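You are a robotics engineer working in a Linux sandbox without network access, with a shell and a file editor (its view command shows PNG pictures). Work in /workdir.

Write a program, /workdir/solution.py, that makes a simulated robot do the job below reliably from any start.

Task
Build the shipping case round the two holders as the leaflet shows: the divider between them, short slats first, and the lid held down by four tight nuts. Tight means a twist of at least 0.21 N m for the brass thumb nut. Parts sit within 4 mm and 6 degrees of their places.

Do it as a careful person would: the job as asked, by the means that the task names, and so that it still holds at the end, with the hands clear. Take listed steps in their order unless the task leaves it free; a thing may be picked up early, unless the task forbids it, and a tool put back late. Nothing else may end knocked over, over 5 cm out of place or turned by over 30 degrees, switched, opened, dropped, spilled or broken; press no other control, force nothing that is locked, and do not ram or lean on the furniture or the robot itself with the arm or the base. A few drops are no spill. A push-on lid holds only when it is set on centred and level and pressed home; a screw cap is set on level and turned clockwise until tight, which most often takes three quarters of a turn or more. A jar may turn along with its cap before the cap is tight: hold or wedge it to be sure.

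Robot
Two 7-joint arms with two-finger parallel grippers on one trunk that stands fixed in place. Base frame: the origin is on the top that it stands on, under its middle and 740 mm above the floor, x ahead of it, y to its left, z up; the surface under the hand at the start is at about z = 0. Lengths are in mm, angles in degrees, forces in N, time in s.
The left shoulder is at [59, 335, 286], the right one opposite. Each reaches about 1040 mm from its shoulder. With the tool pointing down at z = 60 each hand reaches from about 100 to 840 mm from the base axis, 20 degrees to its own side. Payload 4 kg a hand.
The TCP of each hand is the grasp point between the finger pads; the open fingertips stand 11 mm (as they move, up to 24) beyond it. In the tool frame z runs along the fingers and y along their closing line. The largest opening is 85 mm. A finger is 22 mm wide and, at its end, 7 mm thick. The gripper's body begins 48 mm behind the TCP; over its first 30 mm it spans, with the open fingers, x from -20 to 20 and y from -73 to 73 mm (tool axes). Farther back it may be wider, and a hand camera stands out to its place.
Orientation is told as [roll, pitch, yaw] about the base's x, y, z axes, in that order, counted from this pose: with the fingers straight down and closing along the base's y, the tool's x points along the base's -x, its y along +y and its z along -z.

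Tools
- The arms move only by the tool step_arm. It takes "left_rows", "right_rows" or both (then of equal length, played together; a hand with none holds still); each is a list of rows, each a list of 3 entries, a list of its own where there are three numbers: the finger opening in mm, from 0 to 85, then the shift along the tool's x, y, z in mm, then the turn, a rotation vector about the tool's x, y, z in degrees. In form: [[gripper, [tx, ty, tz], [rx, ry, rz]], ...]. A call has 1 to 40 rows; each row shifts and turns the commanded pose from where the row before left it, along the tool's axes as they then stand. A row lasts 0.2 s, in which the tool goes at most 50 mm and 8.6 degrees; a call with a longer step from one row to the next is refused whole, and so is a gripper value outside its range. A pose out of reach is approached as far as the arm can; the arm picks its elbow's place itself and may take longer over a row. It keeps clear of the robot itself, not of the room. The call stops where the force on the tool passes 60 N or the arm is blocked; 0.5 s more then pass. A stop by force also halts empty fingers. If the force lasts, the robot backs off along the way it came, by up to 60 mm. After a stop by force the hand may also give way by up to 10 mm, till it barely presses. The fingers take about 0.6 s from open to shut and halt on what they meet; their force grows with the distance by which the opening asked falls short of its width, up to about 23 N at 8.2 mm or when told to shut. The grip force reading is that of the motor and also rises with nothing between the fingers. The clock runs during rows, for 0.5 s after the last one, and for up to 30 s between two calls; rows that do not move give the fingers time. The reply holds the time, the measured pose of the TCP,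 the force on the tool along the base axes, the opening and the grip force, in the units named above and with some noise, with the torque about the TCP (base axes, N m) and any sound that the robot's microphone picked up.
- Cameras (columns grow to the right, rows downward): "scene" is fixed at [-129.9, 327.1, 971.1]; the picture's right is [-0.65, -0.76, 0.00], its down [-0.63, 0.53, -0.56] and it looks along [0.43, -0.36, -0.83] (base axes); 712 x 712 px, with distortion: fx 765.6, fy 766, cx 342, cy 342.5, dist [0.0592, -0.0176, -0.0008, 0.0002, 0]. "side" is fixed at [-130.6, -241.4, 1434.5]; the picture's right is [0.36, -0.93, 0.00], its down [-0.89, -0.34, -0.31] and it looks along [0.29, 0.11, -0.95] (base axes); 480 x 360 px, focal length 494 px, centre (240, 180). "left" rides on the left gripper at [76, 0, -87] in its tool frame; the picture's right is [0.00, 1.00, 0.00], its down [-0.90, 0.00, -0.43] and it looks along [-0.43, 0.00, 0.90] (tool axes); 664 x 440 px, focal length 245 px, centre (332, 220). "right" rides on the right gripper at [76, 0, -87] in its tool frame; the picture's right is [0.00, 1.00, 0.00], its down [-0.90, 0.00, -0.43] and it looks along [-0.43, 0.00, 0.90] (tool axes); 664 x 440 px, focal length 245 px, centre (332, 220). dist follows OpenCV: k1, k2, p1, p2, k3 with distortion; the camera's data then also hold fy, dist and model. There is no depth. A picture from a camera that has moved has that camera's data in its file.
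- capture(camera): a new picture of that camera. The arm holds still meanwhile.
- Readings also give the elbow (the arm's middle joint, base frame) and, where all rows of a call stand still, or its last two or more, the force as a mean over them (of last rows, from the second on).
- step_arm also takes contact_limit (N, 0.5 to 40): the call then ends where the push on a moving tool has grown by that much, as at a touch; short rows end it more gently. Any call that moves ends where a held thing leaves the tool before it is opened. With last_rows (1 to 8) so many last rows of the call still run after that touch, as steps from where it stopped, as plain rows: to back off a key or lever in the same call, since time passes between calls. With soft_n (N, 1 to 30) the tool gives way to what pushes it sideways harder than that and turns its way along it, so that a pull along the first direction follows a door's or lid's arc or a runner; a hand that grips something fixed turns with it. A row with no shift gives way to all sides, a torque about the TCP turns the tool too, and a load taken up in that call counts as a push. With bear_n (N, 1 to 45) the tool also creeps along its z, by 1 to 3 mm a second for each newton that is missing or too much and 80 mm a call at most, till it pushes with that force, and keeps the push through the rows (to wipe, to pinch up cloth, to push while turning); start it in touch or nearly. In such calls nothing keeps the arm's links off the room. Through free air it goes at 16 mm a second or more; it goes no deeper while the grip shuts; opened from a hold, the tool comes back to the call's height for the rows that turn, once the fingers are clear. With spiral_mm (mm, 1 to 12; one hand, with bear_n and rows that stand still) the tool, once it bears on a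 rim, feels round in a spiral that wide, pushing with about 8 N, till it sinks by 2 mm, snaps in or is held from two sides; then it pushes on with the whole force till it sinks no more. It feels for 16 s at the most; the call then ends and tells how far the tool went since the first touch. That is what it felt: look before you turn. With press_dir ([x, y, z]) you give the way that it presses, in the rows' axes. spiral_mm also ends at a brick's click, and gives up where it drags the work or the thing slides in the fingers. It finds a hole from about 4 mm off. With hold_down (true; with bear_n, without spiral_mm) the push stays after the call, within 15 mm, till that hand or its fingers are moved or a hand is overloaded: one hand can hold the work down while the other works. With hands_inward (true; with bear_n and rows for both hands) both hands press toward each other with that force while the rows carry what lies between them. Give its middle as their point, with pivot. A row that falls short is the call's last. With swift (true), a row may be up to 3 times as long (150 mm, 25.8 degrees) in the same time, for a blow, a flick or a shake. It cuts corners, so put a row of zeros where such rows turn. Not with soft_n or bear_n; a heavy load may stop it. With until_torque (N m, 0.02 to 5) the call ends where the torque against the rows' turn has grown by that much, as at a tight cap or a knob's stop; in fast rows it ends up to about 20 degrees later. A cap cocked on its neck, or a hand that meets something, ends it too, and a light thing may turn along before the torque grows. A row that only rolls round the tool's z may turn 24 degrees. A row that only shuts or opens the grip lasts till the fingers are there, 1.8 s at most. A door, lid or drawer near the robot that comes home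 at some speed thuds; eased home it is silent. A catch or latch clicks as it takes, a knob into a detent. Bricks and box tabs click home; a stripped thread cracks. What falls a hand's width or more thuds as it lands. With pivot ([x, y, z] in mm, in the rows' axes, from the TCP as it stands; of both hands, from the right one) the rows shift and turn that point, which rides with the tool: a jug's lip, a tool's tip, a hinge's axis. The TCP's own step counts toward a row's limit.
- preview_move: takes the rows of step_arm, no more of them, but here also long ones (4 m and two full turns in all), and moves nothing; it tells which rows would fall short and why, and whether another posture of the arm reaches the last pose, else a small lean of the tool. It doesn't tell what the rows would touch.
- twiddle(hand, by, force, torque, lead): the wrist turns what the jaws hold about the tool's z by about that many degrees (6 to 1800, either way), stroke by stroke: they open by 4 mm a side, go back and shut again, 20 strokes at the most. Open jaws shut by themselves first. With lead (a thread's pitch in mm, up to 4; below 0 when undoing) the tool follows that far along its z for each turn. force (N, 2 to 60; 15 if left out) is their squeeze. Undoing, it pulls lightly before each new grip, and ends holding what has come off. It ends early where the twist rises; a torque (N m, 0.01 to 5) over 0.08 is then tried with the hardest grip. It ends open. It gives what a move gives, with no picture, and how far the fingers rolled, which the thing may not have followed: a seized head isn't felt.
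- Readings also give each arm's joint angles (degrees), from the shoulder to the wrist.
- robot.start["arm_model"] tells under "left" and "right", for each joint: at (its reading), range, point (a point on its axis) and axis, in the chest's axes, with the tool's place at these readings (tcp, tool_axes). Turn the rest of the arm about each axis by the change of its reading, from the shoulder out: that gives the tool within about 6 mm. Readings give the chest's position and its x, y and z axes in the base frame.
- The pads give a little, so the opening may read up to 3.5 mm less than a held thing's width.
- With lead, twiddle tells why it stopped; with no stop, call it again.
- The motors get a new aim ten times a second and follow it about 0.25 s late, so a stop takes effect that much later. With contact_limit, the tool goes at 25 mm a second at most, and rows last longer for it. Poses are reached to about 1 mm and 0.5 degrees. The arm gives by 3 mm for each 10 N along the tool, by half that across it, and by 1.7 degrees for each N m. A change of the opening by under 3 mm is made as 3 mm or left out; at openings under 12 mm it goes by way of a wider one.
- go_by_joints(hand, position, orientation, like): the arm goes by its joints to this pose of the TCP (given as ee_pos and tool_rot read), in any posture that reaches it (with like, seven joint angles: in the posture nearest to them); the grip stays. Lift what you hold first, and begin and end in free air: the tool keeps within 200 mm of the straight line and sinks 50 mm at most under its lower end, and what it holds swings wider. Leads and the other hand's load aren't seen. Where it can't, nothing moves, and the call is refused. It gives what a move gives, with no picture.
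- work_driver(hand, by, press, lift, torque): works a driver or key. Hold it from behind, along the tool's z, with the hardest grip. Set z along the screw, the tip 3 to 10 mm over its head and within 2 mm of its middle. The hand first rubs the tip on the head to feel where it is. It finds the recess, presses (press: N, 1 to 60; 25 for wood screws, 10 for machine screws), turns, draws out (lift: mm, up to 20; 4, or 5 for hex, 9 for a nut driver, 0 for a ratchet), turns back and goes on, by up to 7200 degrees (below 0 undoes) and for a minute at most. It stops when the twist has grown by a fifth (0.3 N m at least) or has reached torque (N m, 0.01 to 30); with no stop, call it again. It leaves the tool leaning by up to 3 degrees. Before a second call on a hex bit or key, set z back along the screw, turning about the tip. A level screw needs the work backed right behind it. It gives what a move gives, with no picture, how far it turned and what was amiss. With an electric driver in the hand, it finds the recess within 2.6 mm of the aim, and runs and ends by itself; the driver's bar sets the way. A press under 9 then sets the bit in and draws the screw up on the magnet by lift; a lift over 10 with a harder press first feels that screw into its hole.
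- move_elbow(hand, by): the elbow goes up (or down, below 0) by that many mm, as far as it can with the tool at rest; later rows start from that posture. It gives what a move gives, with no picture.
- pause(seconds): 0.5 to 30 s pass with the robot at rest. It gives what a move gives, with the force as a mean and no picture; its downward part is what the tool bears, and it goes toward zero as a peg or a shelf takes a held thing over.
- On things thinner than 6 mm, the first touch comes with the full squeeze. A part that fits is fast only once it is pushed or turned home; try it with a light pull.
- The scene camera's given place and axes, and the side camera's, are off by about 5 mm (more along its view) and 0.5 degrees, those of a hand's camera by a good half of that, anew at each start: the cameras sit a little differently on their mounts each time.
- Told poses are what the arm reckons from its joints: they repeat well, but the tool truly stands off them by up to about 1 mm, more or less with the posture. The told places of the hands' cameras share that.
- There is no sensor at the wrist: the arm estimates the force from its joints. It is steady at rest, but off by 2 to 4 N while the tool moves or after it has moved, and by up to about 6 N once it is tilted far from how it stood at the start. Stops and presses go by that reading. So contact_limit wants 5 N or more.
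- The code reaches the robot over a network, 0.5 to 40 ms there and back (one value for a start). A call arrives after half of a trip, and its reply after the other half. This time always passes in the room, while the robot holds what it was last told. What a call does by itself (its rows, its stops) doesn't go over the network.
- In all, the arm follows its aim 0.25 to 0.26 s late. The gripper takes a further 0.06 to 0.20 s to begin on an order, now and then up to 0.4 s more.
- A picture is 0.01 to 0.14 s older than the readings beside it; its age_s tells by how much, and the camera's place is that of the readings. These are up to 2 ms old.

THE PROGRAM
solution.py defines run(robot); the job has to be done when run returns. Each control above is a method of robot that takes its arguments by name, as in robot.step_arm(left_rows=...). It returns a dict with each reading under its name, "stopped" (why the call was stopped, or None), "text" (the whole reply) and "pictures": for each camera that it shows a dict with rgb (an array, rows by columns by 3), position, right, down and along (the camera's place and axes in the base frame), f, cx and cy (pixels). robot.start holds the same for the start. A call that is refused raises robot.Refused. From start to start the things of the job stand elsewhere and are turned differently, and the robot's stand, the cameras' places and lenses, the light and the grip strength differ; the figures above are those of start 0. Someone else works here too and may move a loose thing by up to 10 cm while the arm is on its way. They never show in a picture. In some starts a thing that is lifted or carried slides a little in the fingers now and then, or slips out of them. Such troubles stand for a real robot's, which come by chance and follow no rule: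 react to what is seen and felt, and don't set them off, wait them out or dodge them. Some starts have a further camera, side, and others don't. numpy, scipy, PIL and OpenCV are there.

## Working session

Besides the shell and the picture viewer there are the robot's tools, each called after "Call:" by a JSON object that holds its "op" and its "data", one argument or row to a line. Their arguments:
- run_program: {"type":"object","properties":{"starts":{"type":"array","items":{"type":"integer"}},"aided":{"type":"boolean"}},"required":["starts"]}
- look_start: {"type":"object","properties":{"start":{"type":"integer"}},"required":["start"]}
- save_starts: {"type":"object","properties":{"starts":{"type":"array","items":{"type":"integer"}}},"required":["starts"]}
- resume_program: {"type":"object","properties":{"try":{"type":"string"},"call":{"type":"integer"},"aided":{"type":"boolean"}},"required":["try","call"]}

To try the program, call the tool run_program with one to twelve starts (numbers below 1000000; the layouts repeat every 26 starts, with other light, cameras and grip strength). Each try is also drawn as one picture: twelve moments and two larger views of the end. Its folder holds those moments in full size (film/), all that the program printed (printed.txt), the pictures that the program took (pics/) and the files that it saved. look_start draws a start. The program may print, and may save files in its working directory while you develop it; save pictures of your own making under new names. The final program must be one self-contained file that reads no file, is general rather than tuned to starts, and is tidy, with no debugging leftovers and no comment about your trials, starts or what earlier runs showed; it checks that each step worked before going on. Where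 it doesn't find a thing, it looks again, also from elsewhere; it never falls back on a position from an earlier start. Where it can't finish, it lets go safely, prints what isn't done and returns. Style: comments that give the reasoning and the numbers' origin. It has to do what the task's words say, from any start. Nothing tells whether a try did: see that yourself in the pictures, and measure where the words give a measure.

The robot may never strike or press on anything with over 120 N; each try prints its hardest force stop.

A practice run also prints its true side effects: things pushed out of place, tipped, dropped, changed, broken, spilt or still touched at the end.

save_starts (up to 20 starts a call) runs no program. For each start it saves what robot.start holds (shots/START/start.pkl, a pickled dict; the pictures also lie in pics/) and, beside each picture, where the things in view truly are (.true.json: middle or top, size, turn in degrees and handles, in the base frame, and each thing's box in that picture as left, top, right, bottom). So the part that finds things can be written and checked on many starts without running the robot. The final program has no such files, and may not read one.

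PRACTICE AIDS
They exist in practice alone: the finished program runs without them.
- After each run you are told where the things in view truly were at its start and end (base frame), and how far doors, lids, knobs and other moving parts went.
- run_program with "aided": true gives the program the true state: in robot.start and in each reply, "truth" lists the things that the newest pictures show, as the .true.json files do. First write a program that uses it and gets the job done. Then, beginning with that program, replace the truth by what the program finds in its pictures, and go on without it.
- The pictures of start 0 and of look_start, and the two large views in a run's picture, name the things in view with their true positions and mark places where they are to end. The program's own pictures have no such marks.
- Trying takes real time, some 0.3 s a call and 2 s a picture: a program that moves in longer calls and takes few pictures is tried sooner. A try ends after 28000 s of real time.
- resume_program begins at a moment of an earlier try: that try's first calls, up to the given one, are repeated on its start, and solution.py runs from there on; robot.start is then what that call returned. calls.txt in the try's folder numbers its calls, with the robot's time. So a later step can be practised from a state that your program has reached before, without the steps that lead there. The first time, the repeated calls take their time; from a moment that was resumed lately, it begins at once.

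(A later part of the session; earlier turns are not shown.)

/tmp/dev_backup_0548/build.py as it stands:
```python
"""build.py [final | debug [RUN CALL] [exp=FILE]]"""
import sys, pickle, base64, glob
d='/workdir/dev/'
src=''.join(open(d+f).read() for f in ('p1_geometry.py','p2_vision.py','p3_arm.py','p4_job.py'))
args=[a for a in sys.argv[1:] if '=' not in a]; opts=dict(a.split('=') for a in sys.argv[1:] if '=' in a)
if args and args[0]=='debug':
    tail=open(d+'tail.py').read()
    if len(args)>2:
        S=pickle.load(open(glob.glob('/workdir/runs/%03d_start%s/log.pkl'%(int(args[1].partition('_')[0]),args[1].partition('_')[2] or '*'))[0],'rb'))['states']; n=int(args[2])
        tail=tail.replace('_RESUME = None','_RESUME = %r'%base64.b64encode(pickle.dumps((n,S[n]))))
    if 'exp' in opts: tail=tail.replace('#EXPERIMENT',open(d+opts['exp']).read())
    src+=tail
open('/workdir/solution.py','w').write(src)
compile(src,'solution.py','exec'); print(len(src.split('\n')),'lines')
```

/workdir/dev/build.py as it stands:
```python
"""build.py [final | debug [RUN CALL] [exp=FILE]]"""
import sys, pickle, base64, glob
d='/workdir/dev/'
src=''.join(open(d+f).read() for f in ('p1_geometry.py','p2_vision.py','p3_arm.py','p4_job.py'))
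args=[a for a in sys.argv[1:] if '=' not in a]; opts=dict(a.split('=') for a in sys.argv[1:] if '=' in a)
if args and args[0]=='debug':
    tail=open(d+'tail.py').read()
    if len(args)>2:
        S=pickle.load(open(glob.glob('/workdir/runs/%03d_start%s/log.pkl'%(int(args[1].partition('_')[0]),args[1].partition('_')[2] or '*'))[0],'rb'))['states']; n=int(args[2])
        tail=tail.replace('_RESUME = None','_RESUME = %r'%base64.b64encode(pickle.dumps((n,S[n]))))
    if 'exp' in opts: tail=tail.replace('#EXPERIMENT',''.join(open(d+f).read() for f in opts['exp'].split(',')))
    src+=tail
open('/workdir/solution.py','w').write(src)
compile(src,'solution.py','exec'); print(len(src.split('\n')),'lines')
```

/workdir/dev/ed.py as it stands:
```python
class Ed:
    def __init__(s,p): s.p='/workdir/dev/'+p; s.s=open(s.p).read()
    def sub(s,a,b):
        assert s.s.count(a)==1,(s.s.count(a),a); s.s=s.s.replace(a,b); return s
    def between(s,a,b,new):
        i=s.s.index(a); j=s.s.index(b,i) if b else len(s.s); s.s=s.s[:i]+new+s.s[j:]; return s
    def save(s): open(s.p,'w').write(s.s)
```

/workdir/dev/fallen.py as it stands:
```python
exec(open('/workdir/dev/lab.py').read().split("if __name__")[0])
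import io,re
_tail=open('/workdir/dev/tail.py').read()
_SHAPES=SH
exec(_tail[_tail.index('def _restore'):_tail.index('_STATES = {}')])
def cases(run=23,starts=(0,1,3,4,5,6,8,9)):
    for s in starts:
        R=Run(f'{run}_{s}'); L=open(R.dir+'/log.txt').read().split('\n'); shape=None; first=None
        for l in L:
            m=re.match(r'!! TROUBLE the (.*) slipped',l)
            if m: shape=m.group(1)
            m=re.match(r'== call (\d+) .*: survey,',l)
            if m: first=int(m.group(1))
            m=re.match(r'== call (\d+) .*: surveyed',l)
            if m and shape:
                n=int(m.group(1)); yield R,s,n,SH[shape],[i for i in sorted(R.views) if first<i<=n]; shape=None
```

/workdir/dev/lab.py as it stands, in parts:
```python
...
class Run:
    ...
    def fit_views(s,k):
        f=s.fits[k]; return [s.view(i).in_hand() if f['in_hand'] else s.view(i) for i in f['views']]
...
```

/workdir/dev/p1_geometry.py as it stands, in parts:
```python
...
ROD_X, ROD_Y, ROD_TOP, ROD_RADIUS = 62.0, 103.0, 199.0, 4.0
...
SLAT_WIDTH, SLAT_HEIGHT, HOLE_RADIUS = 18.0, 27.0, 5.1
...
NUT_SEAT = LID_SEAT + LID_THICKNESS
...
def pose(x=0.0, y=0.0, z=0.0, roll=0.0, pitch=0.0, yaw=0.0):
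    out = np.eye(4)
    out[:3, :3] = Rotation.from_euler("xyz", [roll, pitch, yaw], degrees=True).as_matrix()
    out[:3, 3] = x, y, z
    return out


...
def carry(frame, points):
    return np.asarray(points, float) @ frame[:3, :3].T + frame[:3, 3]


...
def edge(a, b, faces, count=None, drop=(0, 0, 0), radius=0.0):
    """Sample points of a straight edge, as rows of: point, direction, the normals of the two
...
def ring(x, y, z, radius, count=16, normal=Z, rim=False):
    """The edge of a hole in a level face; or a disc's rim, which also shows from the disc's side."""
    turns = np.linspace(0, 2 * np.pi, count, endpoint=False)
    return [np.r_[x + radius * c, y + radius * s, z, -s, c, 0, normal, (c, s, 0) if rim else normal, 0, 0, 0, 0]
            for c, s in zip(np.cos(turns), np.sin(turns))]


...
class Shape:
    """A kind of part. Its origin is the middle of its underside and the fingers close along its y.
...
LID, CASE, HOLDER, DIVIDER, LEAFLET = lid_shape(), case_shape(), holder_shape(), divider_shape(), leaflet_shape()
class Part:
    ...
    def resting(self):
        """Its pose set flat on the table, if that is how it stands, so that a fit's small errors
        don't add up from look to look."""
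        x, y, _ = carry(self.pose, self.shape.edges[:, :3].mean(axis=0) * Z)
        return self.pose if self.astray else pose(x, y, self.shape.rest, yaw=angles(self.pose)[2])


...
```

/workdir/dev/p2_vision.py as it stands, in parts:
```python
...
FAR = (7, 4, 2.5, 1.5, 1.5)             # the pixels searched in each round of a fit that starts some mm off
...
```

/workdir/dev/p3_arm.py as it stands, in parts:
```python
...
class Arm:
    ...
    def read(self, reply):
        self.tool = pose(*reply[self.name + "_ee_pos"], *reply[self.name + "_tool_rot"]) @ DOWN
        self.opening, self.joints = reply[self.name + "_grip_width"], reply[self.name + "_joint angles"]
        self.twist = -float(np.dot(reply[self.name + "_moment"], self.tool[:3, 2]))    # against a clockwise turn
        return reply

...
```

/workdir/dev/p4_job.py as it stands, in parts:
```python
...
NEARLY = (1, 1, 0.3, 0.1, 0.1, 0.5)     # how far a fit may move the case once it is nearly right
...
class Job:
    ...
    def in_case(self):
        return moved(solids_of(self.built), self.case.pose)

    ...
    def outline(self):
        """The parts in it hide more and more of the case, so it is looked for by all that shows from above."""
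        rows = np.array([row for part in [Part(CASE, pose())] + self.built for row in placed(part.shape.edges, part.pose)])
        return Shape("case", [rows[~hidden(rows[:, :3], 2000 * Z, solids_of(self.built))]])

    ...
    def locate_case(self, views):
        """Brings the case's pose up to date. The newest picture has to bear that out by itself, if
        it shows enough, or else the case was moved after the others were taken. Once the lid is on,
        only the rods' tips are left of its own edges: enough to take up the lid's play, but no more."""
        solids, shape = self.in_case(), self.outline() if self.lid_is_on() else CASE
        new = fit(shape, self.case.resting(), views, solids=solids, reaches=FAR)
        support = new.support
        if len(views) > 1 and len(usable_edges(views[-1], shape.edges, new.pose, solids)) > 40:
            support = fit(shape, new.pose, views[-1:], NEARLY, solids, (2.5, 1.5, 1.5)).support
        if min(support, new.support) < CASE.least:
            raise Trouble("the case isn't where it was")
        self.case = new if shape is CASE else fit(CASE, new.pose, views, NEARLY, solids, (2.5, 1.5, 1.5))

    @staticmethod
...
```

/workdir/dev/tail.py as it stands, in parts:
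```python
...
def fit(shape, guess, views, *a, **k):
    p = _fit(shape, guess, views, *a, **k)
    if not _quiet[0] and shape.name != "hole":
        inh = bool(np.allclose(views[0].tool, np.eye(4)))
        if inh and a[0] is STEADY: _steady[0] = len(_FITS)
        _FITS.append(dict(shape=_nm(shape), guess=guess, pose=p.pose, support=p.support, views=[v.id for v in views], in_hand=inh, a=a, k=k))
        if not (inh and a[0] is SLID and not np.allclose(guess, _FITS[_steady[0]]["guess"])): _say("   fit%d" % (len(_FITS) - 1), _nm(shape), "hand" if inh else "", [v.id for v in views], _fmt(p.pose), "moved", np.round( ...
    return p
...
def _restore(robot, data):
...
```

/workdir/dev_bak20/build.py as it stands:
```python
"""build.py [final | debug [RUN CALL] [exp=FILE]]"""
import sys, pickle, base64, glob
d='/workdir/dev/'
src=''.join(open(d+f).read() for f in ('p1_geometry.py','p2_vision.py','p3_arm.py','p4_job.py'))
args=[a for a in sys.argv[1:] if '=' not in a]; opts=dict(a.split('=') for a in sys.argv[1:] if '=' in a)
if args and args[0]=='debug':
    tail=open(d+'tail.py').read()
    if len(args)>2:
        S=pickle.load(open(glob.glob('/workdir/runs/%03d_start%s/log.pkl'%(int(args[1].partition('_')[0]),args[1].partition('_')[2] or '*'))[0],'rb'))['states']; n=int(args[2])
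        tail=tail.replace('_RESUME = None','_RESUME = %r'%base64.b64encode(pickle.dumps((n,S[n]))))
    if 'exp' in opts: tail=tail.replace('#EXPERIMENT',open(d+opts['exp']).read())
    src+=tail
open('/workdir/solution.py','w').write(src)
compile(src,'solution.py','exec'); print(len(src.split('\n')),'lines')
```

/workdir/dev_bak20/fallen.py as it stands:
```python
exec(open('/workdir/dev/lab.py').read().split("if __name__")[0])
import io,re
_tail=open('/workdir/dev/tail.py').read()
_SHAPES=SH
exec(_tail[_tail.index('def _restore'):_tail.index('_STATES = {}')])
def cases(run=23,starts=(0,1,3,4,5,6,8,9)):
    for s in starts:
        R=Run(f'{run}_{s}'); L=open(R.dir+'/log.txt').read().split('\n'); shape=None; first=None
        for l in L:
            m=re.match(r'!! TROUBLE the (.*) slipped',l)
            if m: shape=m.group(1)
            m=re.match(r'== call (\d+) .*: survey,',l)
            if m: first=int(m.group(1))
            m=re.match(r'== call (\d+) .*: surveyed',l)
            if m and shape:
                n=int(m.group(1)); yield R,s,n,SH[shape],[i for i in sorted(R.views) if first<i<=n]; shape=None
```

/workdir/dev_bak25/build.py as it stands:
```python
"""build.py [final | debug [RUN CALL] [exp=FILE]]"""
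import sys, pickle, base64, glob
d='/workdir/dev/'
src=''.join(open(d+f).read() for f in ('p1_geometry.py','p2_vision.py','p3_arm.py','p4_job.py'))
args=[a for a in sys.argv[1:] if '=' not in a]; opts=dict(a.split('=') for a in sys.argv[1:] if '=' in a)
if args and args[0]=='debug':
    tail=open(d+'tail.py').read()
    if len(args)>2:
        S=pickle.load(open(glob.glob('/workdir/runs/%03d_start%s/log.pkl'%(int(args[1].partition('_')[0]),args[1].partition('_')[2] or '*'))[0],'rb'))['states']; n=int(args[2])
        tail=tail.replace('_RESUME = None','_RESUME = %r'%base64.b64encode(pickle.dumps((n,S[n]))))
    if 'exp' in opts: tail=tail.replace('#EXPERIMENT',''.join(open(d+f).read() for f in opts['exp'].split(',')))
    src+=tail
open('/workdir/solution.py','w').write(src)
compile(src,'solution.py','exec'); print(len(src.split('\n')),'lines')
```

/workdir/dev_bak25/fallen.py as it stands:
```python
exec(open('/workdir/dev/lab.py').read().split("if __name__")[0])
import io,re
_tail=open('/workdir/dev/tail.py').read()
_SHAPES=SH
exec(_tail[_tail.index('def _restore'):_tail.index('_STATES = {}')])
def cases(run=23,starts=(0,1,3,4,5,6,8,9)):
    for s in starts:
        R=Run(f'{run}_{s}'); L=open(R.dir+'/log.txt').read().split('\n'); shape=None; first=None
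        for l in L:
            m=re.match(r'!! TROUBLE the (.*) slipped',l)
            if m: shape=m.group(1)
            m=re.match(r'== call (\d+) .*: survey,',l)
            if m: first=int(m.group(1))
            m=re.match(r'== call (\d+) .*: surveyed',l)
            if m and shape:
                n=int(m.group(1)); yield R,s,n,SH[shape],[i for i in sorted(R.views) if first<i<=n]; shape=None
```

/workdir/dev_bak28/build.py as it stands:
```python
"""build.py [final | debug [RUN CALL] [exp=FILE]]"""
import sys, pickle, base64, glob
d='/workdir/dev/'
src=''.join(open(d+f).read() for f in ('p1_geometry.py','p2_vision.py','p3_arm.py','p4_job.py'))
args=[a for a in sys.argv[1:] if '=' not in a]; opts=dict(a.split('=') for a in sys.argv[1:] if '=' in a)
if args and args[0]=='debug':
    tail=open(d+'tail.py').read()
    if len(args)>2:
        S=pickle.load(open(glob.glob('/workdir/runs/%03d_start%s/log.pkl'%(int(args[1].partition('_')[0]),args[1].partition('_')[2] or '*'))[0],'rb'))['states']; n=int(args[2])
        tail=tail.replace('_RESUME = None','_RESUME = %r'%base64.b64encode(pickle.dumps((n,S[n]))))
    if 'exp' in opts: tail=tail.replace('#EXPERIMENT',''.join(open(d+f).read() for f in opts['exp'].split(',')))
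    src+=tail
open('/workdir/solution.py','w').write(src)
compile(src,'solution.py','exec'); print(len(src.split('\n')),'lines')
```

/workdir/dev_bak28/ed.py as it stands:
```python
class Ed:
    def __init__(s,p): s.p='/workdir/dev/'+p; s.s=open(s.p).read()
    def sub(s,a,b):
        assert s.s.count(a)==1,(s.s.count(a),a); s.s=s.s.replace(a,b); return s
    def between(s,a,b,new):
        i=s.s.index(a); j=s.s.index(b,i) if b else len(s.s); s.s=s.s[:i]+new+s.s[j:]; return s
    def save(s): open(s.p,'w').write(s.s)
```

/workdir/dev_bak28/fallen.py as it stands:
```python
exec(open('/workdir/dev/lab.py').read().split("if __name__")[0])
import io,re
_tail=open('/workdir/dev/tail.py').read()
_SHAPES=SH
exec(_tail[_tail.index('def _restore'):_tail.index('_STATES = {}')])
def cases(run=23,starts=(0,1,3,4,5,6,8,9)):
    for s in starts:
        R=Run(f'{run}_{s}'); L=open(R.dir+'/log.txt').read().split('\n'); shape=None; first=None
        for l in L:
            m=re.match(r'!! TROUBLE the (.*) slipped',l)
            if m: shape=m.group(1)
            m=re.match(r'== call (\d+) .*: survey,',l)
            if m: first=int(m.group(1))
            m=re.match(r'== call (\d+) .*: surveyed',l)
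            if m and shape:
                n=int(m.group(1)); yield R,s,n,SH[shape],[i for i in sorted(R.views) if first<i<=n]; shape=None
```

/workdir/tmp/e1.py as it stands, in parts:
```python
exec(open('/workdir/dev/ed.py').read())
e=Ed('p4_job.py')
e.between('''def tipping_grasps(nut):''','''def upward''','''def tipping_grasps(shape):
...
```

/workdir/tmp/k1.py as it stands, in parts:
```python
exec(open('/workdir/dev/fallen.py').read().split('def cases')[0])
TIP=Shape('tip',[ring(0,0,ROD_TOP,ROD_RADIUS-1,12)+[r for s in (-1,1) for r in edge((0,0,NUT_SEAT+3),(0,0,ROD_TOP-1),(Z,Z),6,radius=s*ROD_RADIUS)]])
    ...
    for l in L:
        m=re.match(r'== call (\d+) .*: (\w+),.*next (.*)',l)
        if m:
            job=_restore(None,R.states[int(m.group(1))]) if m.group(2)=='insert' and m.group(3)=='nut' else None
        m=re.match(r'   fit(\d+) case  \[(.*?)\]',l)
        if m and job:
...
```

```bash
cd /workdir && cat > tmp/k2.py <<'E'
exec(open('/workdir/dev/fallen.py').read().split('def cases')[0])
TIP=Shape('tip',[ring(0,0,ROD_TOP,ROD_RADIUS-1,12)+[r for s in (-1,1) for r in edge((0,0,NUT_SEAT+3),(0,0,ROD_TOP-1),(Z,Z),6,radius=s*ROD_RADIUS)]])
for name in sys.argv[1:]:
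    R=Run(name); L=open(R.dir+'/log.txt').read().split('\n'); job=None
    for l in L:
        m=re.match(r'== call (\d+) .*: (\w+),.*next (.*)',l)
        if m:
            job=_restore(None,R.states[int(m.group(1))]) if m.group(2)=='insert' and m.group(3)=='nut' else None
        m=re.match(r'   fit(\d+) case  \[(.*?)\]',l)
        if m and job:
            f=R.fits[int(m.group(1))]
            if f['a'] or len(f['views'])<3: continue
            views=R.fit_views(int(m.group(1))); rod=job.steps[0].seat[:3,3]*(1,1,0)+(0,0,ROD_TOP); S=job.in_case()
            g=job.case.resting(); w=fit(job.outline(),g,views,solids=S,reaches=FAR)
            D=((0,0),(1.2,0),(-1.2,0),(0,1.2),(0,-1.2))
            c=[fit(CASE,w.pose,views,NEARLY,S,FAR),fit(CASE,w.pose,views,NEARLY,S,(4,2.5,1.5,1.5)),
               max((fit(CASE,w.pose@pose(*d),views,NEARLY,S,(2.5,1.5,1.5)) for d in D),key=lambda p:p.support),
               max((fit(CASE,w.pose@pose(*d),views,NEARLY,S,(4,2.5,1.5,1.5)) for d in D),key=lambda p:p.support),
               max((fit(CASE,G,views,NEARLY,S,(4,2.5,1.5,1.5)) for G in (w.pose,g)),key=lambda p:p.support)]
            new=carry(c[3].pose,rod)
            ref=max((fit(TIP,pose(*new[:2]+d),views,(2,2,0.3,.01,.01,.01),S,(2.5,1.5,1.5)) for d in D),key=lambda p:p.support)
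            print(name,m.group(1),'%.2f'%ref.support,*['%.2f'%np.linalg.norm(carry(p,rod)[:2]-ref.pose[:2,3]) for p in [f['pose']]+[p.pose for p in c]],flush=True)
E
(python3 tmp/k2.py 36_100 36_103 36_104 36_101 36_102 36_105 28_22 28_25 > tmp/k1a.txt 2>&1 & python3 tmp/k2.py 36_106 36_107 36_108 36_109 36_110 36_111 28_7 28_9 > tmp/k1b.txt 2>&1; wait); cat tmp/k1a.txt tmp/k1b.txt | python3 -c "
import sys,numpy as np
L=[l.split() for l in sys.stdin]; A=np.array([l[3:] for l in L],float)
print(A.mean(0).round(2),A.max(0),(A>0.7).sum(0))
for l,a in zip(L,A):
    if a.max()>0.7: print(*l)
"
```

```text
[0.48 0.32 0.3  0.29 0.27 0.32] [6.76 1.93 1.5  1.51 1.51 2.28] [11  7  7  5  5  7]
36_100 462 0.68 0.90 0.76 0.82 0.65 0.02 0.96
36_103 430 0.62 0.12 0.24 0.28 0.22 0.90 0.03
36_104 409 0.77 6.76 0.08 0.09 0.15 0.15 0.09
36_104 453 0.66 1.76 0.26 0.13 0.02 0.08 0.02
36_102 412 0.56 2.15 1.93 1.32 0.17 0.21 2.28
36_105 397 0.75 0.37 1.03 1.17 0.80 0.18 0.13
28_25 438 0.71 0.84 0.77 0.76 0.81 0.76 0.80
36_106 352 0.61 1.52 1.51 1.50 1.51 1.51 1.50
36_106 372 0.88 0.82 1.02 1.02 1.03 1.01 1.02
36_108 391 0.70 0.49 0.44 0.44 0.45 0.45 0.73
36_110 393 0.75 0.79 0.66 0.64 0.56 0.60 0.64
36_111 411 0.64 1.53 0.11 0.11 0.10 0.11 0.11
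28_7 435 0.68 1.32 1.35 1.36 1.36 1.36 1.36
28_9 434 0.56 1.06 0.25 0.32 0.15 0.13 0.61
```

```bash
cd /workdir && python3 - <<'E'
exec(open('/workdir/dev/ed.py').read())
e=Ed('p4_job.py')
e.sub('''        self.case = new if shape is CASE else fit(CASE, new.pose, views, NEARLY, solids, (2.5, 1.5, 1.5))
''','''        if shape is not CASE:
            guesses = [new.pose @ pose(*(HOLE_RADIUS - ROD_RADIUS) * way) for way in (0 * X, X, -X, Y, -Y)]
            new = max((fit(CASE, guess, views, NEARLY, solids) for guess in guesses), key=lambda part: part.support)
        self.case = new
''')
e.save()
E
python3 tmp/k1.py 36_104 36_109 | awk '{print $1,$2,$3,$4,$6,$8,$15,$17,$19}'; for s in 101 102 104 105; do W=200 dev/lg 36_$s "TROUBLE.*isn't where" 3 0 1; done
```

```text
36_104 363 2 ok s0.66 s0.79 1.17 0.17 0.10
36_104 369 3 ok s0.68 s0.78 1.29 0.06 0.11
36_104 383 2 ok s0.64 s0.80 1.36 0.26 0.15
36_104 389 3 ok s0.66 s0.78 1.38 0.47 0.25
36_104 403 2 ok s0.61 s0.89 1.11 0.04 3.85
36_104 409 3 ok s0.65 s0.88 0.98 0.15 6.76
36_104 418 2 ok s0.66 s0.69 1.63 0.21 0.25
36_104 424 3 ok s0.69 s0.69 1.58 0.12 0.21
36_104 438 2 ok s0.66 s0.68 0.90 0.25 1.79
36_104 447 2 ok s0.58 s0.75 1.46 0.02 1.92
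36_104 453 3 ok s0.64 s0.78 0.51 0.12 1.76
36_104 462 2 ok s0.73 s0.67 1.57 0.65 2.07
36_104 472 2 ok s0.66 s0.76 1.44 0.22 0.22
36_104 478 3 ok s0.61 s0.72 0.45 0.22 0.12
36_109 380 2 ok s0.68 s0.76 0.33 0.01 0.10
36_109 386 3 ok s0.68 s0.75 0.36 0.04 0.14
36_109 400 2 ok s0.72 s0.78 0.37 0.26 0.45
36_109 406 3 ok s0.73 s0.80 0.57 0.33 0.42
36_109 420 2 ok s0.66 s0.80 1.35 0.14 0.07
36_109 426 3 ok s0.70 s0.80 1.29 0.08 0.01
36_109 440 2 ok s0.64 s0.69 1.61 0.16 0.05
36_109 445 3 ok s0.64 s0.65 1.73 0.42 0.03
   fit138 long slat  [227] (318.1 559.5 0.2 | -0.0 -0.0 169.7) moved [-0.2, 0.5, 0.2, -0.0, -0.0, -0.0] s1.00
#228 t336.6 left {5} [312.7, 560.0, 71.9] [0.0, 19.6, 169.5] F [1.9, -0.9, 0.3] w 38.0 g0 q [-64, 27, -7, 134, -54, 19, 120]  
   fit139 long slat  [230] (317.9 558.1 0.0 | -0.0 0.0 169.7) moved [0.0, 1.4, 0.0, -0.0, 0.0, -0.0] s0.02
!! TROUBLE the long slat isn't where it was
   fit317 lid  [495] (174.2 -109.9 -0.6 | -0.0 -0.0 96.3) moved [0.2, -0.0, -0.6, -0.0, -0.0, 0.1] s1.00
#496 t637.7 left {5} [173.8, -105.4, 78.8] [0.0, 19.7, 96.5] F [-0.1, -0.5, 1.4] w 38.0 g0 q [62, 31, -14, 124, 27, 8, -16]  
   fit318 lid  [498] (177.2 -108.0 -0.1 | -0.0 -0.0 94.5) moved [1.5, -3.3, -0.1, -0.0, -0.0, -1.8] s0.17
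!! TROUBLE the lid isn't where it was
   fit90 short slat  [138] (253.0 -346.9 -0.3 | -0.0 -0.0 174.9) moved [0.2, -0.4, -0.3, -0.0, -0.0, -0.0] s1.00
#139 t216.9 right {5} [257.0, -346.2, 71.7] [0.1, 20.2, -4.8] F [0.0, 0.0, 1.3] w 38.0 g0 q [-49, 49, -65, 131, 44, 58, 125]  
   fit91 short slat  [141] (256.1 -345.8 0.0 | 0.0 0.0 173.7) moved [-3.0, -1.3, 0.0, 0.0, 0.0, -1.2] s0.26
!! TROUBLE the short slat isn't where it was
   fit52 holder  [108] (406.7 -242.7 -0.1 | -0.0 -0.0 14.0) moved [0.5, 0.0, -0.1, -0.0, -0.0, -0.0] s0.94
#109 t188.1 right {3} [416.2, -279.4, 181.3] [-3.9, -0.1, -165.8] F [-0.9, 1.3, 0.8] w 27.9 g0 q [-15, 19, -25, 112, 5, 52, 2]  
   fit53 holder  [111] (405.2 -243.9 0.3 | 0.1 0.0 13.1) moved [-1.8, -0.8, 0.3, 0.1, 0.0, -0.9] s0.17
!! TROUBLE the holder isn't where it was
```

```bash
cd /workdir && cat runs/029_start31/printed.txt; grep -n "heard\|TROUBLE\|dropping\|== call.*put_in" runs/029_start31/log.txt | sed -E "s/step_arm.*q \[[^]]*\]//" | cut -c1-170 | head -90; tail -40 runs/029_start31/solution.py | grep -n "EXPERIMENT" ; grep -n "def experiment" -A25 runs/029_start31/solution.py | tail -45
```

```text
Looking again: the short slat isn't where it was.
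Looking again: the nut slipped out of the fingers.
Looking again: the nut slipped out of the fingers.
Looking again: the nut slipped out of the fingers.
Looking again: no nut can be had.
Looking again: no nut can be had.
Looking again: no nut can be had.
Looking again: no nut can be had.
Looking again: no nut can be had.
Looking again: no nut can be had.
Not done: nut.
end: real 1641 s, robot 1093 s, 724 calls, 1 steps left
33:== call 26 real 101s: put_in, 20 steps left, next divider
69:== call 48 real 156s: put_in, 19 steps left, next holder
109:== call 72 real 214s: put_in, 18 steps left, next holder
146:== call 94 real 262s: put_in, 17 steps left, next short slat
174:#112 t180.0 r1.4   ['heard: thud']
177:== call 114 real 304s: put_in, 16 steps left, next short slat
209:#134 t206.4 r1.5   ['heard: thud']
212:== call 136 real 342s: put_in, 15 steps left, next long slat
245:== call 158 real 384s: put_in, 14 steps left, next long slat
276:== call 178 real 422s: put_in, 13 steps left, next short slat
308:== call 199 real 468s: put_in, 12 steps left, next short slat
314:!! TROUBLE the short slat isn't where it was
328:== call 216 real 510s: put_in, 12 steps left, next short slat
358:#235 t340.9 r1.8   ['heard: thud']
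361:== call 237 real 547s: put_in, 11 steps left, next long slat
393:== call 258 real 591s: put_in, 10 steps left, next long slat
425:== call 278 real 629s: put_in, 9 steps left, next short slat
460:== call 301 real 674s: put_in, 8 steps left, next short slat
491:== call 321 real 710s: put_in, 7 steps left, next long slat
522:== call 342 real 753s: put_in, 6 steps left, next long slat
578:== call 379 real 820s: put_in, 5 steps left, next lid
630:== call 427 real 930s: put_in, 4 steps left, next nut
646:~~ dropping near (407.2 -229.5 244.0 | -0.3 0.2 140.1)
647:#438 t611.9 r2.1   ['heard: thud']
649:!! TROUBLE the nut slipped out of the fingers
666:== call 464 real 1018s: put_in, 4 steps left, next nut
698:== call 486 real 1086s: put_in, 3 steps left, next nut
710:~~ dropping near (361.3 -238.0 155.8 | -0.1 0.2 179.8)
711:#495 t707.0 r11.2   ['heard: thud']
713:!! TROUBLE the nut slipped out of the fingers
731:== call 522 real 1176s: put_in, 3 steps left, next nut
763:== call 544 real 1233s: put_in, 2 steps left, next nut
797:== call 567 real 1299s: put_in, 1 steps left, next nut
809:~~ dropping near (405.1 219.5 234.9 | 0.0 0.4 80.0)
810:#576 t840.2 r4.0   ['heard: thud']
812:!! TROUBLE the nut slipped out of the fingers
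829:== call 602 real 1379s: put_in, 1 steps left, next nut
830:!! TROUBLE no nut can be had
852:== call 627 real 1435s: put_in, 1 steps left, next nut
853:!! TROUBLE no nut can be had
874:== call 650 real 1482s: put_in, 1 steps left, next nut
875:!! TROUBLE no nut can be had
897:== call 675 real 1534s: put_in, 1 steps left, next nut
898:!! TROUBLE no nut can be had
919:== call 698 real 1583s: put_in, 1 steps left, next nut
920:!! TROUBLE no nut can be had
942:== call 723 real 1637s: put_in, 1 steps left, next nut
943:!! TROUBLE no nut can be had
1868-# practice only: lets go of the load at a chosen row of a carry, as a slip would
1869-_rng = np.random.default_rng(0); _drop = dict(rows=None, n=0)
1870-def DROP(shape, n): return None
1871-_pick = Job.pick
1872-def _pick2(self, plan):
1873-    part = plan.part; _drop["n"] += 1; _drop["rows"] = DROP(part.shape, _drop["n"])
1874-    if _drop["rows"] is not None: _say("~~ will drop", part.shape.name, "after rows", _drop["rows"])
1875-    return _pick(self, plan)
1876-Job.pick = _pick2
1877-_send = Arm.send
1878-def _send2(self, rows, **options):
1879-    k = _drop["rows"]
1880-    if self.load is None or k is None: return _send(self, rows, **options)
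1881-    if len(rows) > 36: return _send2(self, rows[:36], **options) or _send2(self, rows[36:], **options)
1882-    if k >= len(rows):
1883-        _drop["rows"] -= len(rows); return _send(self, rows, **options)
1884-    _drop["rows"] = None; w = self.load.shape.width + 7
1885-    _say("~~ dropping near", _fmt(functools.reduce(np.matmul, (twist(np.r_[s, t]) for _, s, t in rows[:k + 1]), self.tool), True))
1886-    self.read(self.robot.step_arm(**{self.name + "_rows": rows[:k] + [[w, *r[1:]] for r in rows[k:k + 3]] + [[w, [0, 0, 0], [0, 0, 0]]]}))
1887-    return _send(self, [[0.0, [0, 0, 0], [0, 0, 0]]])
1888-Arm.send = _send2
1889-def _seed(job):
1890-    global _rng
1891-    _rng = np.random.default_rng(int(abs(job.arms[0].robot.start["right_ee_pos"][0]) * 1000 + abs(job.arms[0].robot.start["left_ee_pos"][1]) * 10))
1892-# drops each nut once, somewhere on its carry
--
1898:def experiment(job):
1899-    _seed(job); _job.append(job)
1900-    job.steps = [s for s in job.steps if s.shape]
1901-    job.run()
1902-
1903-def run(robot):
1904-    job = None
1905-    try:
1906-        if _RESUME:
1907-            n, d = pickle.loads(base64.b64decode(_RESUME)); proxy = _Proxy(robot, n); job = _restore(proxy, d)
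1908-        else:
1909-            proxy = _Proxy(robot, 0); job = Job(proxy)
1910-        experiment(job)
1911-    except Exception:
1912-        traceback.print_exc(); _say(traceback.format_exc())
1913-    finally:
1914-        if job: _mark(job, "end")
1915-        pickle.dump(dict(fits=_FITS, views=_VIEWS, states=_STATES), open("log.pkl", "wb"))
1916-        print("end: real %.0f s, robot %.0f s, %d calls, %d steps left" % (time.time() - _T0, proxy.t, proxy.n, len(job.steps)))
```

View /workdir/runs/029_start31/film.png

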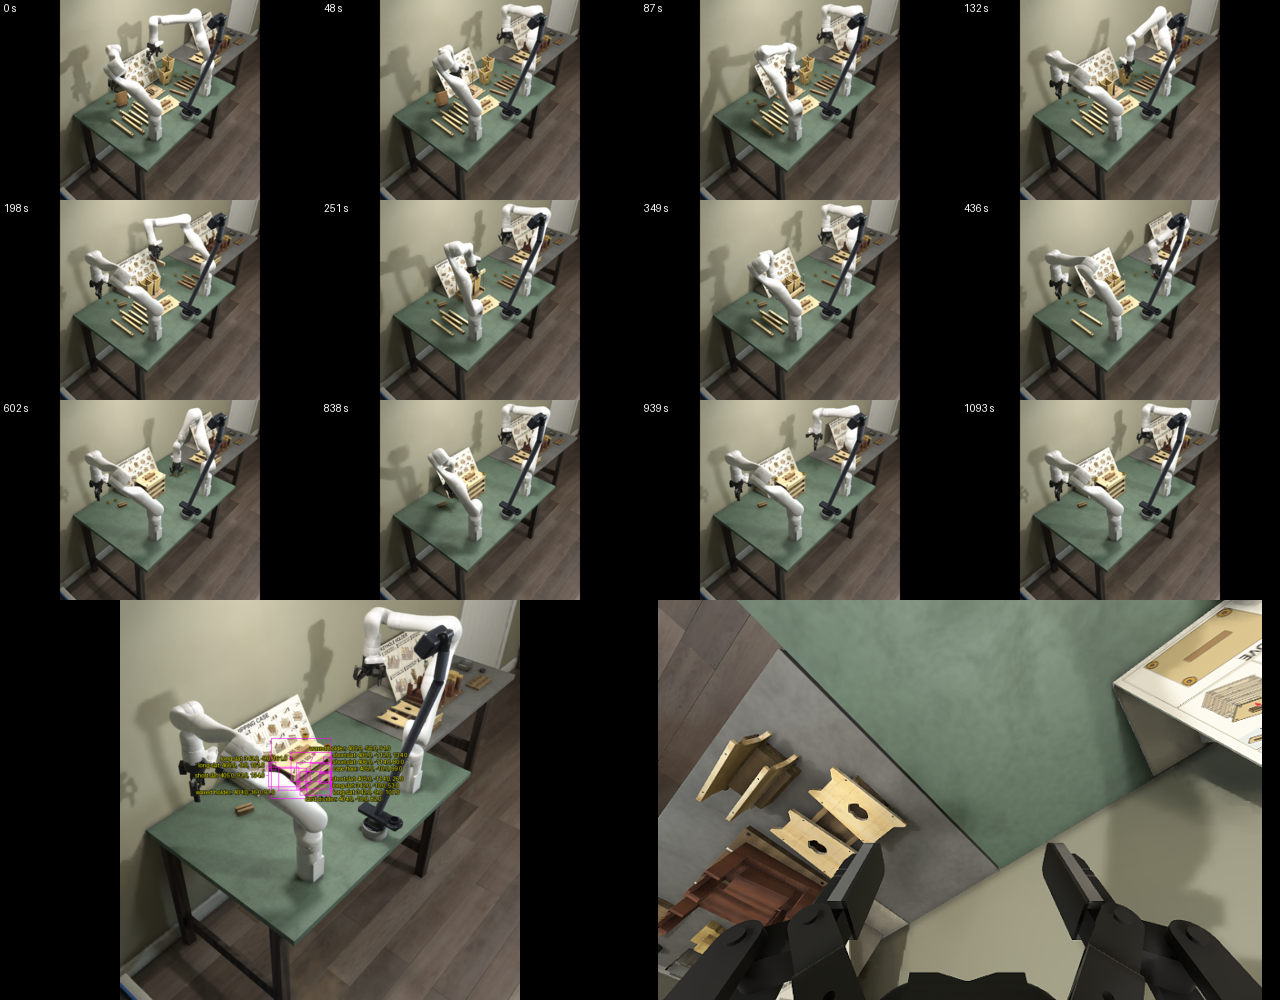

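```bash
cd /workdir && for d in runs/036_* runs/029_* runs/028_* runs/032_* runs/033_*; do echo -n "$(basename $d):$(grep -c 'heard: thud' $d/log.txt) "; done; echo; W=200 dev/lg 29_31 "== call 342" 0 58 1 | cut -c1-190
```

```text
036_start100:7 036_start101:6 036_start102:6 036_start103:7 036_start104:6 036_start105:8 036_start106:6 036_start107:6 036_start108:7 036_start109:6 036_start110:5 036_start111:5 029_start27:0 029_start31:6 029_start37:7 029_start39:7 029_start41:8 029_start42:5 029_start43:6 029_start44:8 028_start22:7 028_start25:8 028_start7:7 028_start9:6 032_start31:3 032_start37:2 032_start39:2 032_start42:2 033_start31:0 033_start57:4 
== call 342 real 753s: put_in, 6 steps left, next long slat
   plan 0.1s cost 1.6 left long slat  (287.8 439.7 0.6 | -0.0 0.1 178.2) tool (292.4 439.5 30.3 | 0.0 19.9 -1.8) w18 o38 
#343 t481.3 left {16} [292.0, 439.1, 243.8] [0.2, 19.8, -1.9] F [2.1, 0.6, -1.0] w 38.0 g0 q [-72, 36, -84, 108, 31, 90, 159]  
   fit311 long slat  [344] (287.2 439.5 -0.4 | 0.0 -0.0 178.2) moved [0.6, 0.2, -0.4, 0.0, -0.0, 0.0] s1.00
#345 t483.0 left {5} [290.8, 438.7, 70.8] [-0.4, 20.2, -1.6] F [1.3, 0.0, 0.2] w 38.0 g0 q [-59, 52, -65, 122, 49, 68, 144]  
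   fit312 long slat  [346] (287.9 438.8 -0.6 | -0.0 0.0 178.2) moved [-0.7, 0.6, -0.6, -0.0, 0.0, -0.0] s0.98
   fit313 long slat  [344, 346] (287.5 439.0 -1.2 | 0.0 0.1 178.3) moved [0.4, -0.2, -1.2, 0.0, 0.1, 0.1] s0.99
#347 t485.6 left {10, cl8} [292.4, 438.8, 28.0] [0.4, 19.9, -1.6] F [1.9, 0.0, -0.5] w 38.0 g0 q [-56, 57, -59, 123, 56, 63, 140]  
   fit314 long slat  [348, 346] (287.6 438.7 -1.0 | 0.0 0.1 178.2) moved [-0.1, 0.3, -1.0, 0.0, 0.1, -0.1] s0.96
#349 t486.8 left {1} [292.4, 438.7, 27.9] [0.4, 19.9, -1.6] F [2.1, 0.2, 0.7] w 18.0 g25 q [-56, 57, -59, 123, 56, 63, 140]  
#350 t488.7 left {7} [291.9, 439.2, 247.1] [0.5, 20.0, -1.6] F [1.4, -0.4, -1.7] w 18.0 g24 q [-71, 35, -83, 108, 30, 90, 159]  
== call 350 real 769s: insert, 6 steps left, next long slat
   fit315 long slat hand [351] (-5.1 -0.3 28.9 | -180.0 -20.0 -0.1) moved [0.3, 0.3, -0.1, -0.0, -0.0, 0.1] s0.95
   fit316 long slat hand [351] (-5.3 -0.4 30.6 | -180.0 -18.6 -0.1) moved [0.6, 0.4, -1.7, -0.0, -1.4, 0.1] s1.00
#352 t493.2 left {19} [392.3, 95.8, 316.3] [-0.2, 20.3, 89.8] F [1.5, -0.4, -1.8] w 18.0 g25 q [-25, 14, -57, 99, -6, 63, 63]  
#354 t494.8 left {5} [242.9, 45.5, 316.4] [0.3, 19.7, 90.0] F [1.1, 0.5, -2.2] w 18.0 g25 q [-26, -10, -58, 112, -28, 65, 68]  
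   fit319 case  [353, 355] (404.3 -8.6 -0.7 | 0.1 0.0 0.1) moved [-0.4, 0.6, -0.7, 0.1, 0.0, 0.1] s0.64
   fit320 case  [355] (404.2 -8.5 -0.6 | 0.1 0.0 0.1) moved [-0.2, 0.1, 0.1, -0.0, -0.0, 0.0] s0.70
#356 t496.4 left {4} [342.3, -3.6, 245.2] [-0.2, 19.9, 90.2] F [-0.7, -0.6, -0.6] w 18.0 g25 q [-2, 21, -54, 107, 5, 46, 39]  
   fit321 long slat hand [357] (-5.0 -0.3 29.0 | 180.0 -19.9 0.1) moved [0.1, 0.0, 0.0, -0.0, -0.0, -0.2] s1.00
   fit322 long slat hand [357] (-5.3 -0.2 29.9 | 180.0 -18.9 -0.0) moved [0.1, -0.1, -1.0, 0.0, -1.1, -0.1] s0.95
   fit325 case  [353, 355, 357] (404.4 -8.6 -0.6 | 0.0 -0.0 0.1) moved [0.1, 0.1, -0.6, 0.0, -0.0, -0.0] s0.64
#358 t497.6 left {3, cl8} [342.1, -3.6, 236.6] [-0.1, 19.9, 89.7] F [1.0, -1.2, -0.1] w 18.0 g24 q [-2, 22, -54, 108, 6, 44, 39]  
#359 t498.3 left {1, cl8} [342.1, -4.1, 232.9] [-0.1, 19.9, 90.2] F [1.2, -0.7, -0.9] w 18.0 g25 q [-2, 22, -53, 108, 6, 43, 38]  
   misfit 0.45 [204.6 204.6]
#360 t499.7 left {9, cl8} [341.6, -2.9, 226.0] [-0.1, 19.9, 90.2] F [1.3, -0.4, 0.1] w 18.0 g24 q [-1, 22, -53, 109, 6, 42, 38] stopped in row 4 (left hand): the force on the tool changed by
   fit326 long slat hand [361] (-5.0 -0.3 29.1 | 180.0 -20.0 0.0) moved [0.0, 0.0, -0.1, -0.0, 0.0, 0.0] s0.98
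   fit327 long slat hand [361] (-5.0 -0.3 29.6 | 180.0 -19.6 0.0) moved [0.2, -0.0, -0.7, -0.0, -0.3, 0.0] s0.95
   misfit 0.93 [197.6 197.6]
#362 t500.9 left {3, cl16} [342.1, -4.0, 231.8] [-0.1, 19.9, 90.2] F [1.3, 0.1, -2.2] w 18.0 g25 q [-1, 22, -53, 108, 6, 43, 38]  
#363 t501.6 left {1} [342.7, -3.5, 247.0] [-0.1, 19.9, 90.3] F [0.4, 0.3, -2.9] w 18.0 g24 q [-2, 20, -54, 106, 5, 46, 39]  
== call 363 real 796s: insert, 6 steps left, next long slat
   fit330 long slat hand [364] (-5.0 -0.3 29.1 | 180.0 -19.9 -0.0) moved [0.0, -0.0, -0.1, 0.0, -0.0, 0.1] s0.98
   fit331 long slat hand [364] (-5.2 -0.3 29.6 | 180.0 -19.3 -0.0) moved [-0.0, -0.0, -0.6, -0.0, -0.6, 0.0] s0.98
#365 t503.1 left {4} [391.1, 96.2, 315.2] [-0.1, 19.9, 90.3] F [1.0, -0.6, -2.1] w 18.0 g25 q [-27, 15, -60, 99, -4, 63, 60]  
#367 t504.7 left {5} [242.1, 46.9, 315.2] [-0.1, 19.8, 89.9] F [1.8, -0.3, -2.6] w 18.0 g25 q [-29, -12, -59, 113, -30, 66, 70]  
   fit334 case  [366, 368] (404.8 -8.5 -0.7 | 0.1 0.0 0.1) moved [0.4, 0.2, -0.7, 0.1, 0.0, 0.0] s0.63
   fit335 case  [368] (404.7 -8.4 -0.7 | 0.1 -0.0 0.1) moved [-0.0, 0.1, 0.0, -0.0, -0.0, -0.0] s0.65
#369 t506.6 left {4} [342.0, -4.3, 245.5] [0.1, 19.9, 90.2] F [0.8, -0.1, -2.1] w 18.0 g25 q [-5, 22, -59, 106, 8, 46, 36]  
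   fit336 long slat hand [370] (-4.9 -0.3 29.1 | 180.0 -19.9 -0.0) moved [0.0, 0.0, -0.0, -0.0, -0.0, -0.0] s1.00
   fit337 long slat hand [370] (-5.2 -0.3 29.9 | 180.0 -19.2 -0.0) moved [0.0, 0.0, -0.8, -0.0, -0.7, -0.0] s0.98
   fit340 case  [366, 368, 370] (404.7 -8.6 -0.7 | 0.1 0.0 0.1) moved [-0.1, 0.1, -0.7, 0.1, 0.0, -0.0] s0.62
#371 t507.8 left {3, cl8} [342.9, -3.4, 236.5] [0.2, 19.9, 90.2] F [1.2, -0.7, -0.5] w 18.0 g25 q [-4, 23, -58, 107, 9, 45, 36]  
#372 t508.5 left {1, cl8} [341.8, -3.8, 232.8] [0.2, 19.9, 90.2] F [0.9, -0.1, -1.4] w 18.0 g26 q [-4, 23, -58, 108, 9, 44, 35]  
   misfit 0.83 [204.5 204.3]
#373 t509.3 left {1, cl8} [342.8, -3.1, 230.2] [-0.2, 19.6, 89.5] F [1.1, -0.8, -1.0] w 18.0 g25 q [-4, 24, -57, 108, 10, 44, 35]  
   misfit 1.51 [201.3 202.2]
#374 t510.0 left {1, cl8} [342.5, -4.3, 229.9] [-0.2, 19.6, 90.0] F [1.5, -0.6, -1.4] w 18.0 g24 q [-3, 24, -57, 108, 10, 44, 35]  
   misfit 0.53 [201.  201.9]
#375 t512.1 left {8, cl8} [341.8, -4.0, 196.6] [-0.2, 20.4, 90.1] F [1.0, -2.4, -1.6] w 18.0 g24 q [-1, 26, -54, 112, 12, 37, 34]  
   fit341 long slat hand [376] (-4.8 -0.3 29.4 | 180.0 -19.9 -0.0) moved [0.2, -0.0, -0.2, 0.0, 0.0, 0.0] s0.95
   fit342 long slat hand [376] (-5.0 -0.3 30.1 | 180.0 -19.4 -0.0) moved [0.3, -0.0, -0.9, 0.0, -0.5, 0.0] s0.98
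   misfit 1.15 [169.  167.1]
#377 t513.1 left {1} [342.6, -3.3, 196.7] [-0.1, 20.4, 90.1] F [0.5, -0.2, -1.9] w 26.0 g0 q [-1, 26, -54, 112, 12, 37, 34]  
#378 t513.8 left {1} [342.1, -3.7, 244.3] [-0.3, 20.4, 90.1] F [-0.1, -1.5, -2.3] w 26.0 g0 q [-6, 22, -59, 107, 8, 45, 36]  
   fit345 long slat  [379] (342.6 -8.9 146.0 | 0.0 -0.1 90.2) moved [-0.0, 0.2, -0.3, 0.0, -0.1, 0.1] s0.95
== call 379 real 820s: put_in, 5 steps left, next lid
   plan 0.3s cost 1.0 right lid  (213.7 17.2 -0.5 | -0.0 0.2 81.9) tool (213.3 14.9 36.4 | 0.0 9.8 -98.1) w18 o38 
#380 t518.3 left {18} [419.0, 499.8, 300.2] [0.4, 0.0, 40.0] F [1.4, 1.3, 0.2] w 26.0 g0 q [-73, 31, -76, 91, 30, 82, 134]  
```

```bash
cd /workdir && python3 dev/build.py && python3 - <<'E'
import ast,re,collections
src=open('solution.py').read(); t=ast.parse(src)
names=collections.Counter(re.findall(r'[A-Za-z_]\w*',src))
defs=set()
for n in ast.walk(t):
    if isinstance(n,(ast.FunctionDef,ast.ClassDef)): defs.add(n.name)
    if isinstance(n,ast.Name) and isinstance(n.ctx,ast.Store): defs.add(n.id)
    if isinstance(n,ast.Attribute) and isinstance(n.ctx,ast.Store): defs.add(n.attr)
    if isinstance(n,ast.arg): defs.add(n.arg)
print('once:',[d for d in defs if names[d]==1])
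for f in ast.walk(t):
    if isinstance(f,ast.FunctionDef):
        st={n.id for n in ast.walk(f) if isinstance(n,ast.Name) and isinstance(n.ctx,ast.Store)}|{a.arg for a in f.args.args}
        ld={n.id for n in ast.walk(f) if isinstance(n,ast.Name) and isinstance(n.ctx,ast.Load)}
        u=st-ld-{'_','self'}
        if u: print(f.name,u)
L=src.split('\n'); print(len(L))
for i,l in enumerate(L):
    if len(l)>120: print(i+1,len(l),l.strip()[:150])
E
```

```text
1763 lines
once: []
1763
297 127 inner += list(carry(turn, [on_wide(x, 144.6, 3.4) for x in (-20, 20)] + [on_narrow(y, 146.5, 3.4) for y in (-10, 10)]))
305 124 return Shape("holder", groups, 0.55, solids, inner, [(x, y, 0) for x in (-27, 27) for y in (-22, 22)], 7.5, holds=holds,
324 125 return Shape("nut", [placed(rows, lie) for rows in groups], least, [box((-12, 12), (-12, 12), (0, NUT_HEIGHT), lie)],
325 127 carry(lie, [row[:3] for row in ring(0, 0, face, 8.5, 6)]), [(0, 0, 0)], width, period=period, holds=holds)
327 123 rims = (ring(0, 0, NUT_HEIGHT, 13.3, 24, rim=True) + ring(0, 0, 5, 13.3, 24, -Z, True) + ring(0, 0, 0, 9, 12, -Z, True)
332 126 return [lying(NUT_LIES[0], [ring(0, 0, NUT_HEIGHT, NUT_RADIUS, 32), ring(0, 0, NUT_HEIGHT, 4.1, 16)], 0.6, NUT_HEIGHT, 0),
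339 121 edges = [row for y, z in ((210, 0), (200, 10)) for a, b in itertools.pairwise([(-y, 290), (-y, z), (y, z), (y, 290)])
659 122 cv2.polylines(free, np.round(view.project(strokes[view.depth(strokes[:, 0]) > 50])).astype(np.int32), False, 0, 2)
684 124 clear = np.all([(points @ solid[:, :3].T + solid[:, 3]).max(axis=2) > 3 for solid in solids], axis=0).mean(axis=1) > 0.5
896 122 eighths = [untwist(inverse(a) @ b) for a, b in itertools.pairwise(self.between(start, end, np.arange(9) / 8))]
954 121 ways.append([start, *(self.from_polar(max(p[0], distance), p[1], p[2] + lift, *p[3:]) for p in (a, b)), end])
964 124 rooms.append(room([tool for leg in itertools.pairwise(way) for tool in self.between(*leg, np.arange(16) / 16)]))
1040 127 for (hold, width), pitch, yaw, depth in itertools.product(part.shape.holds, range(0, 360, 15), (0, 180), (-1, 2.5, 6, 10)):
1042 124 yield grasp, width, 4 + 4 * (part.pose @ grasp)[2, 2] + np.linalg.norm(hold[:3, 3] - middle) / 50 + (10 - depth) / 8
1200 123 rows = np.array([row for part in [Part(CASE, pose())] + self.built for row in placed(part.shape.edges, part.pose)])
1252 128 rivals = sorted((part for part in self.lying(step.shape) if apart(part.pose, seat) > 8), key=lambda part: -part.support)
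1340 130 cost = 3 * strain ** 12 + sum(3 * (not differ(tool, earlier)) + (apart(tool, earlier) < 20) / 2 for earlier in self.tried)
1463 127 way = [shifted(arm.tool, lift + shift) for shift in (*np.outer(shares, back), *back + np.outer(shares[1:], along))]
1464 125 if all(arm.strain(tool) < 1 and clearance(carry(tool, bulk), solids) > 4 for tool in way + [arm.aloft(way[-1])]):
1530 123 tools = [shifted(hover, shift) for shift in itertools.product(*[(-150, -100, -50, 0, 50, 100, 150)] * 2, (15, 70))]
1595 133 hangs = [pose(z=lift, pitch=lean) for lift in np.arange(8, step.release - step.seat[2, 3] + 1, 8) for lean in (0, 3.5, -3.5)]
1596 132 return any(fit(step.shape, self.case.pose @ step.seat @ guess, views, SEATED, self.in_case()).support > max([0.6, *to_beat])
```

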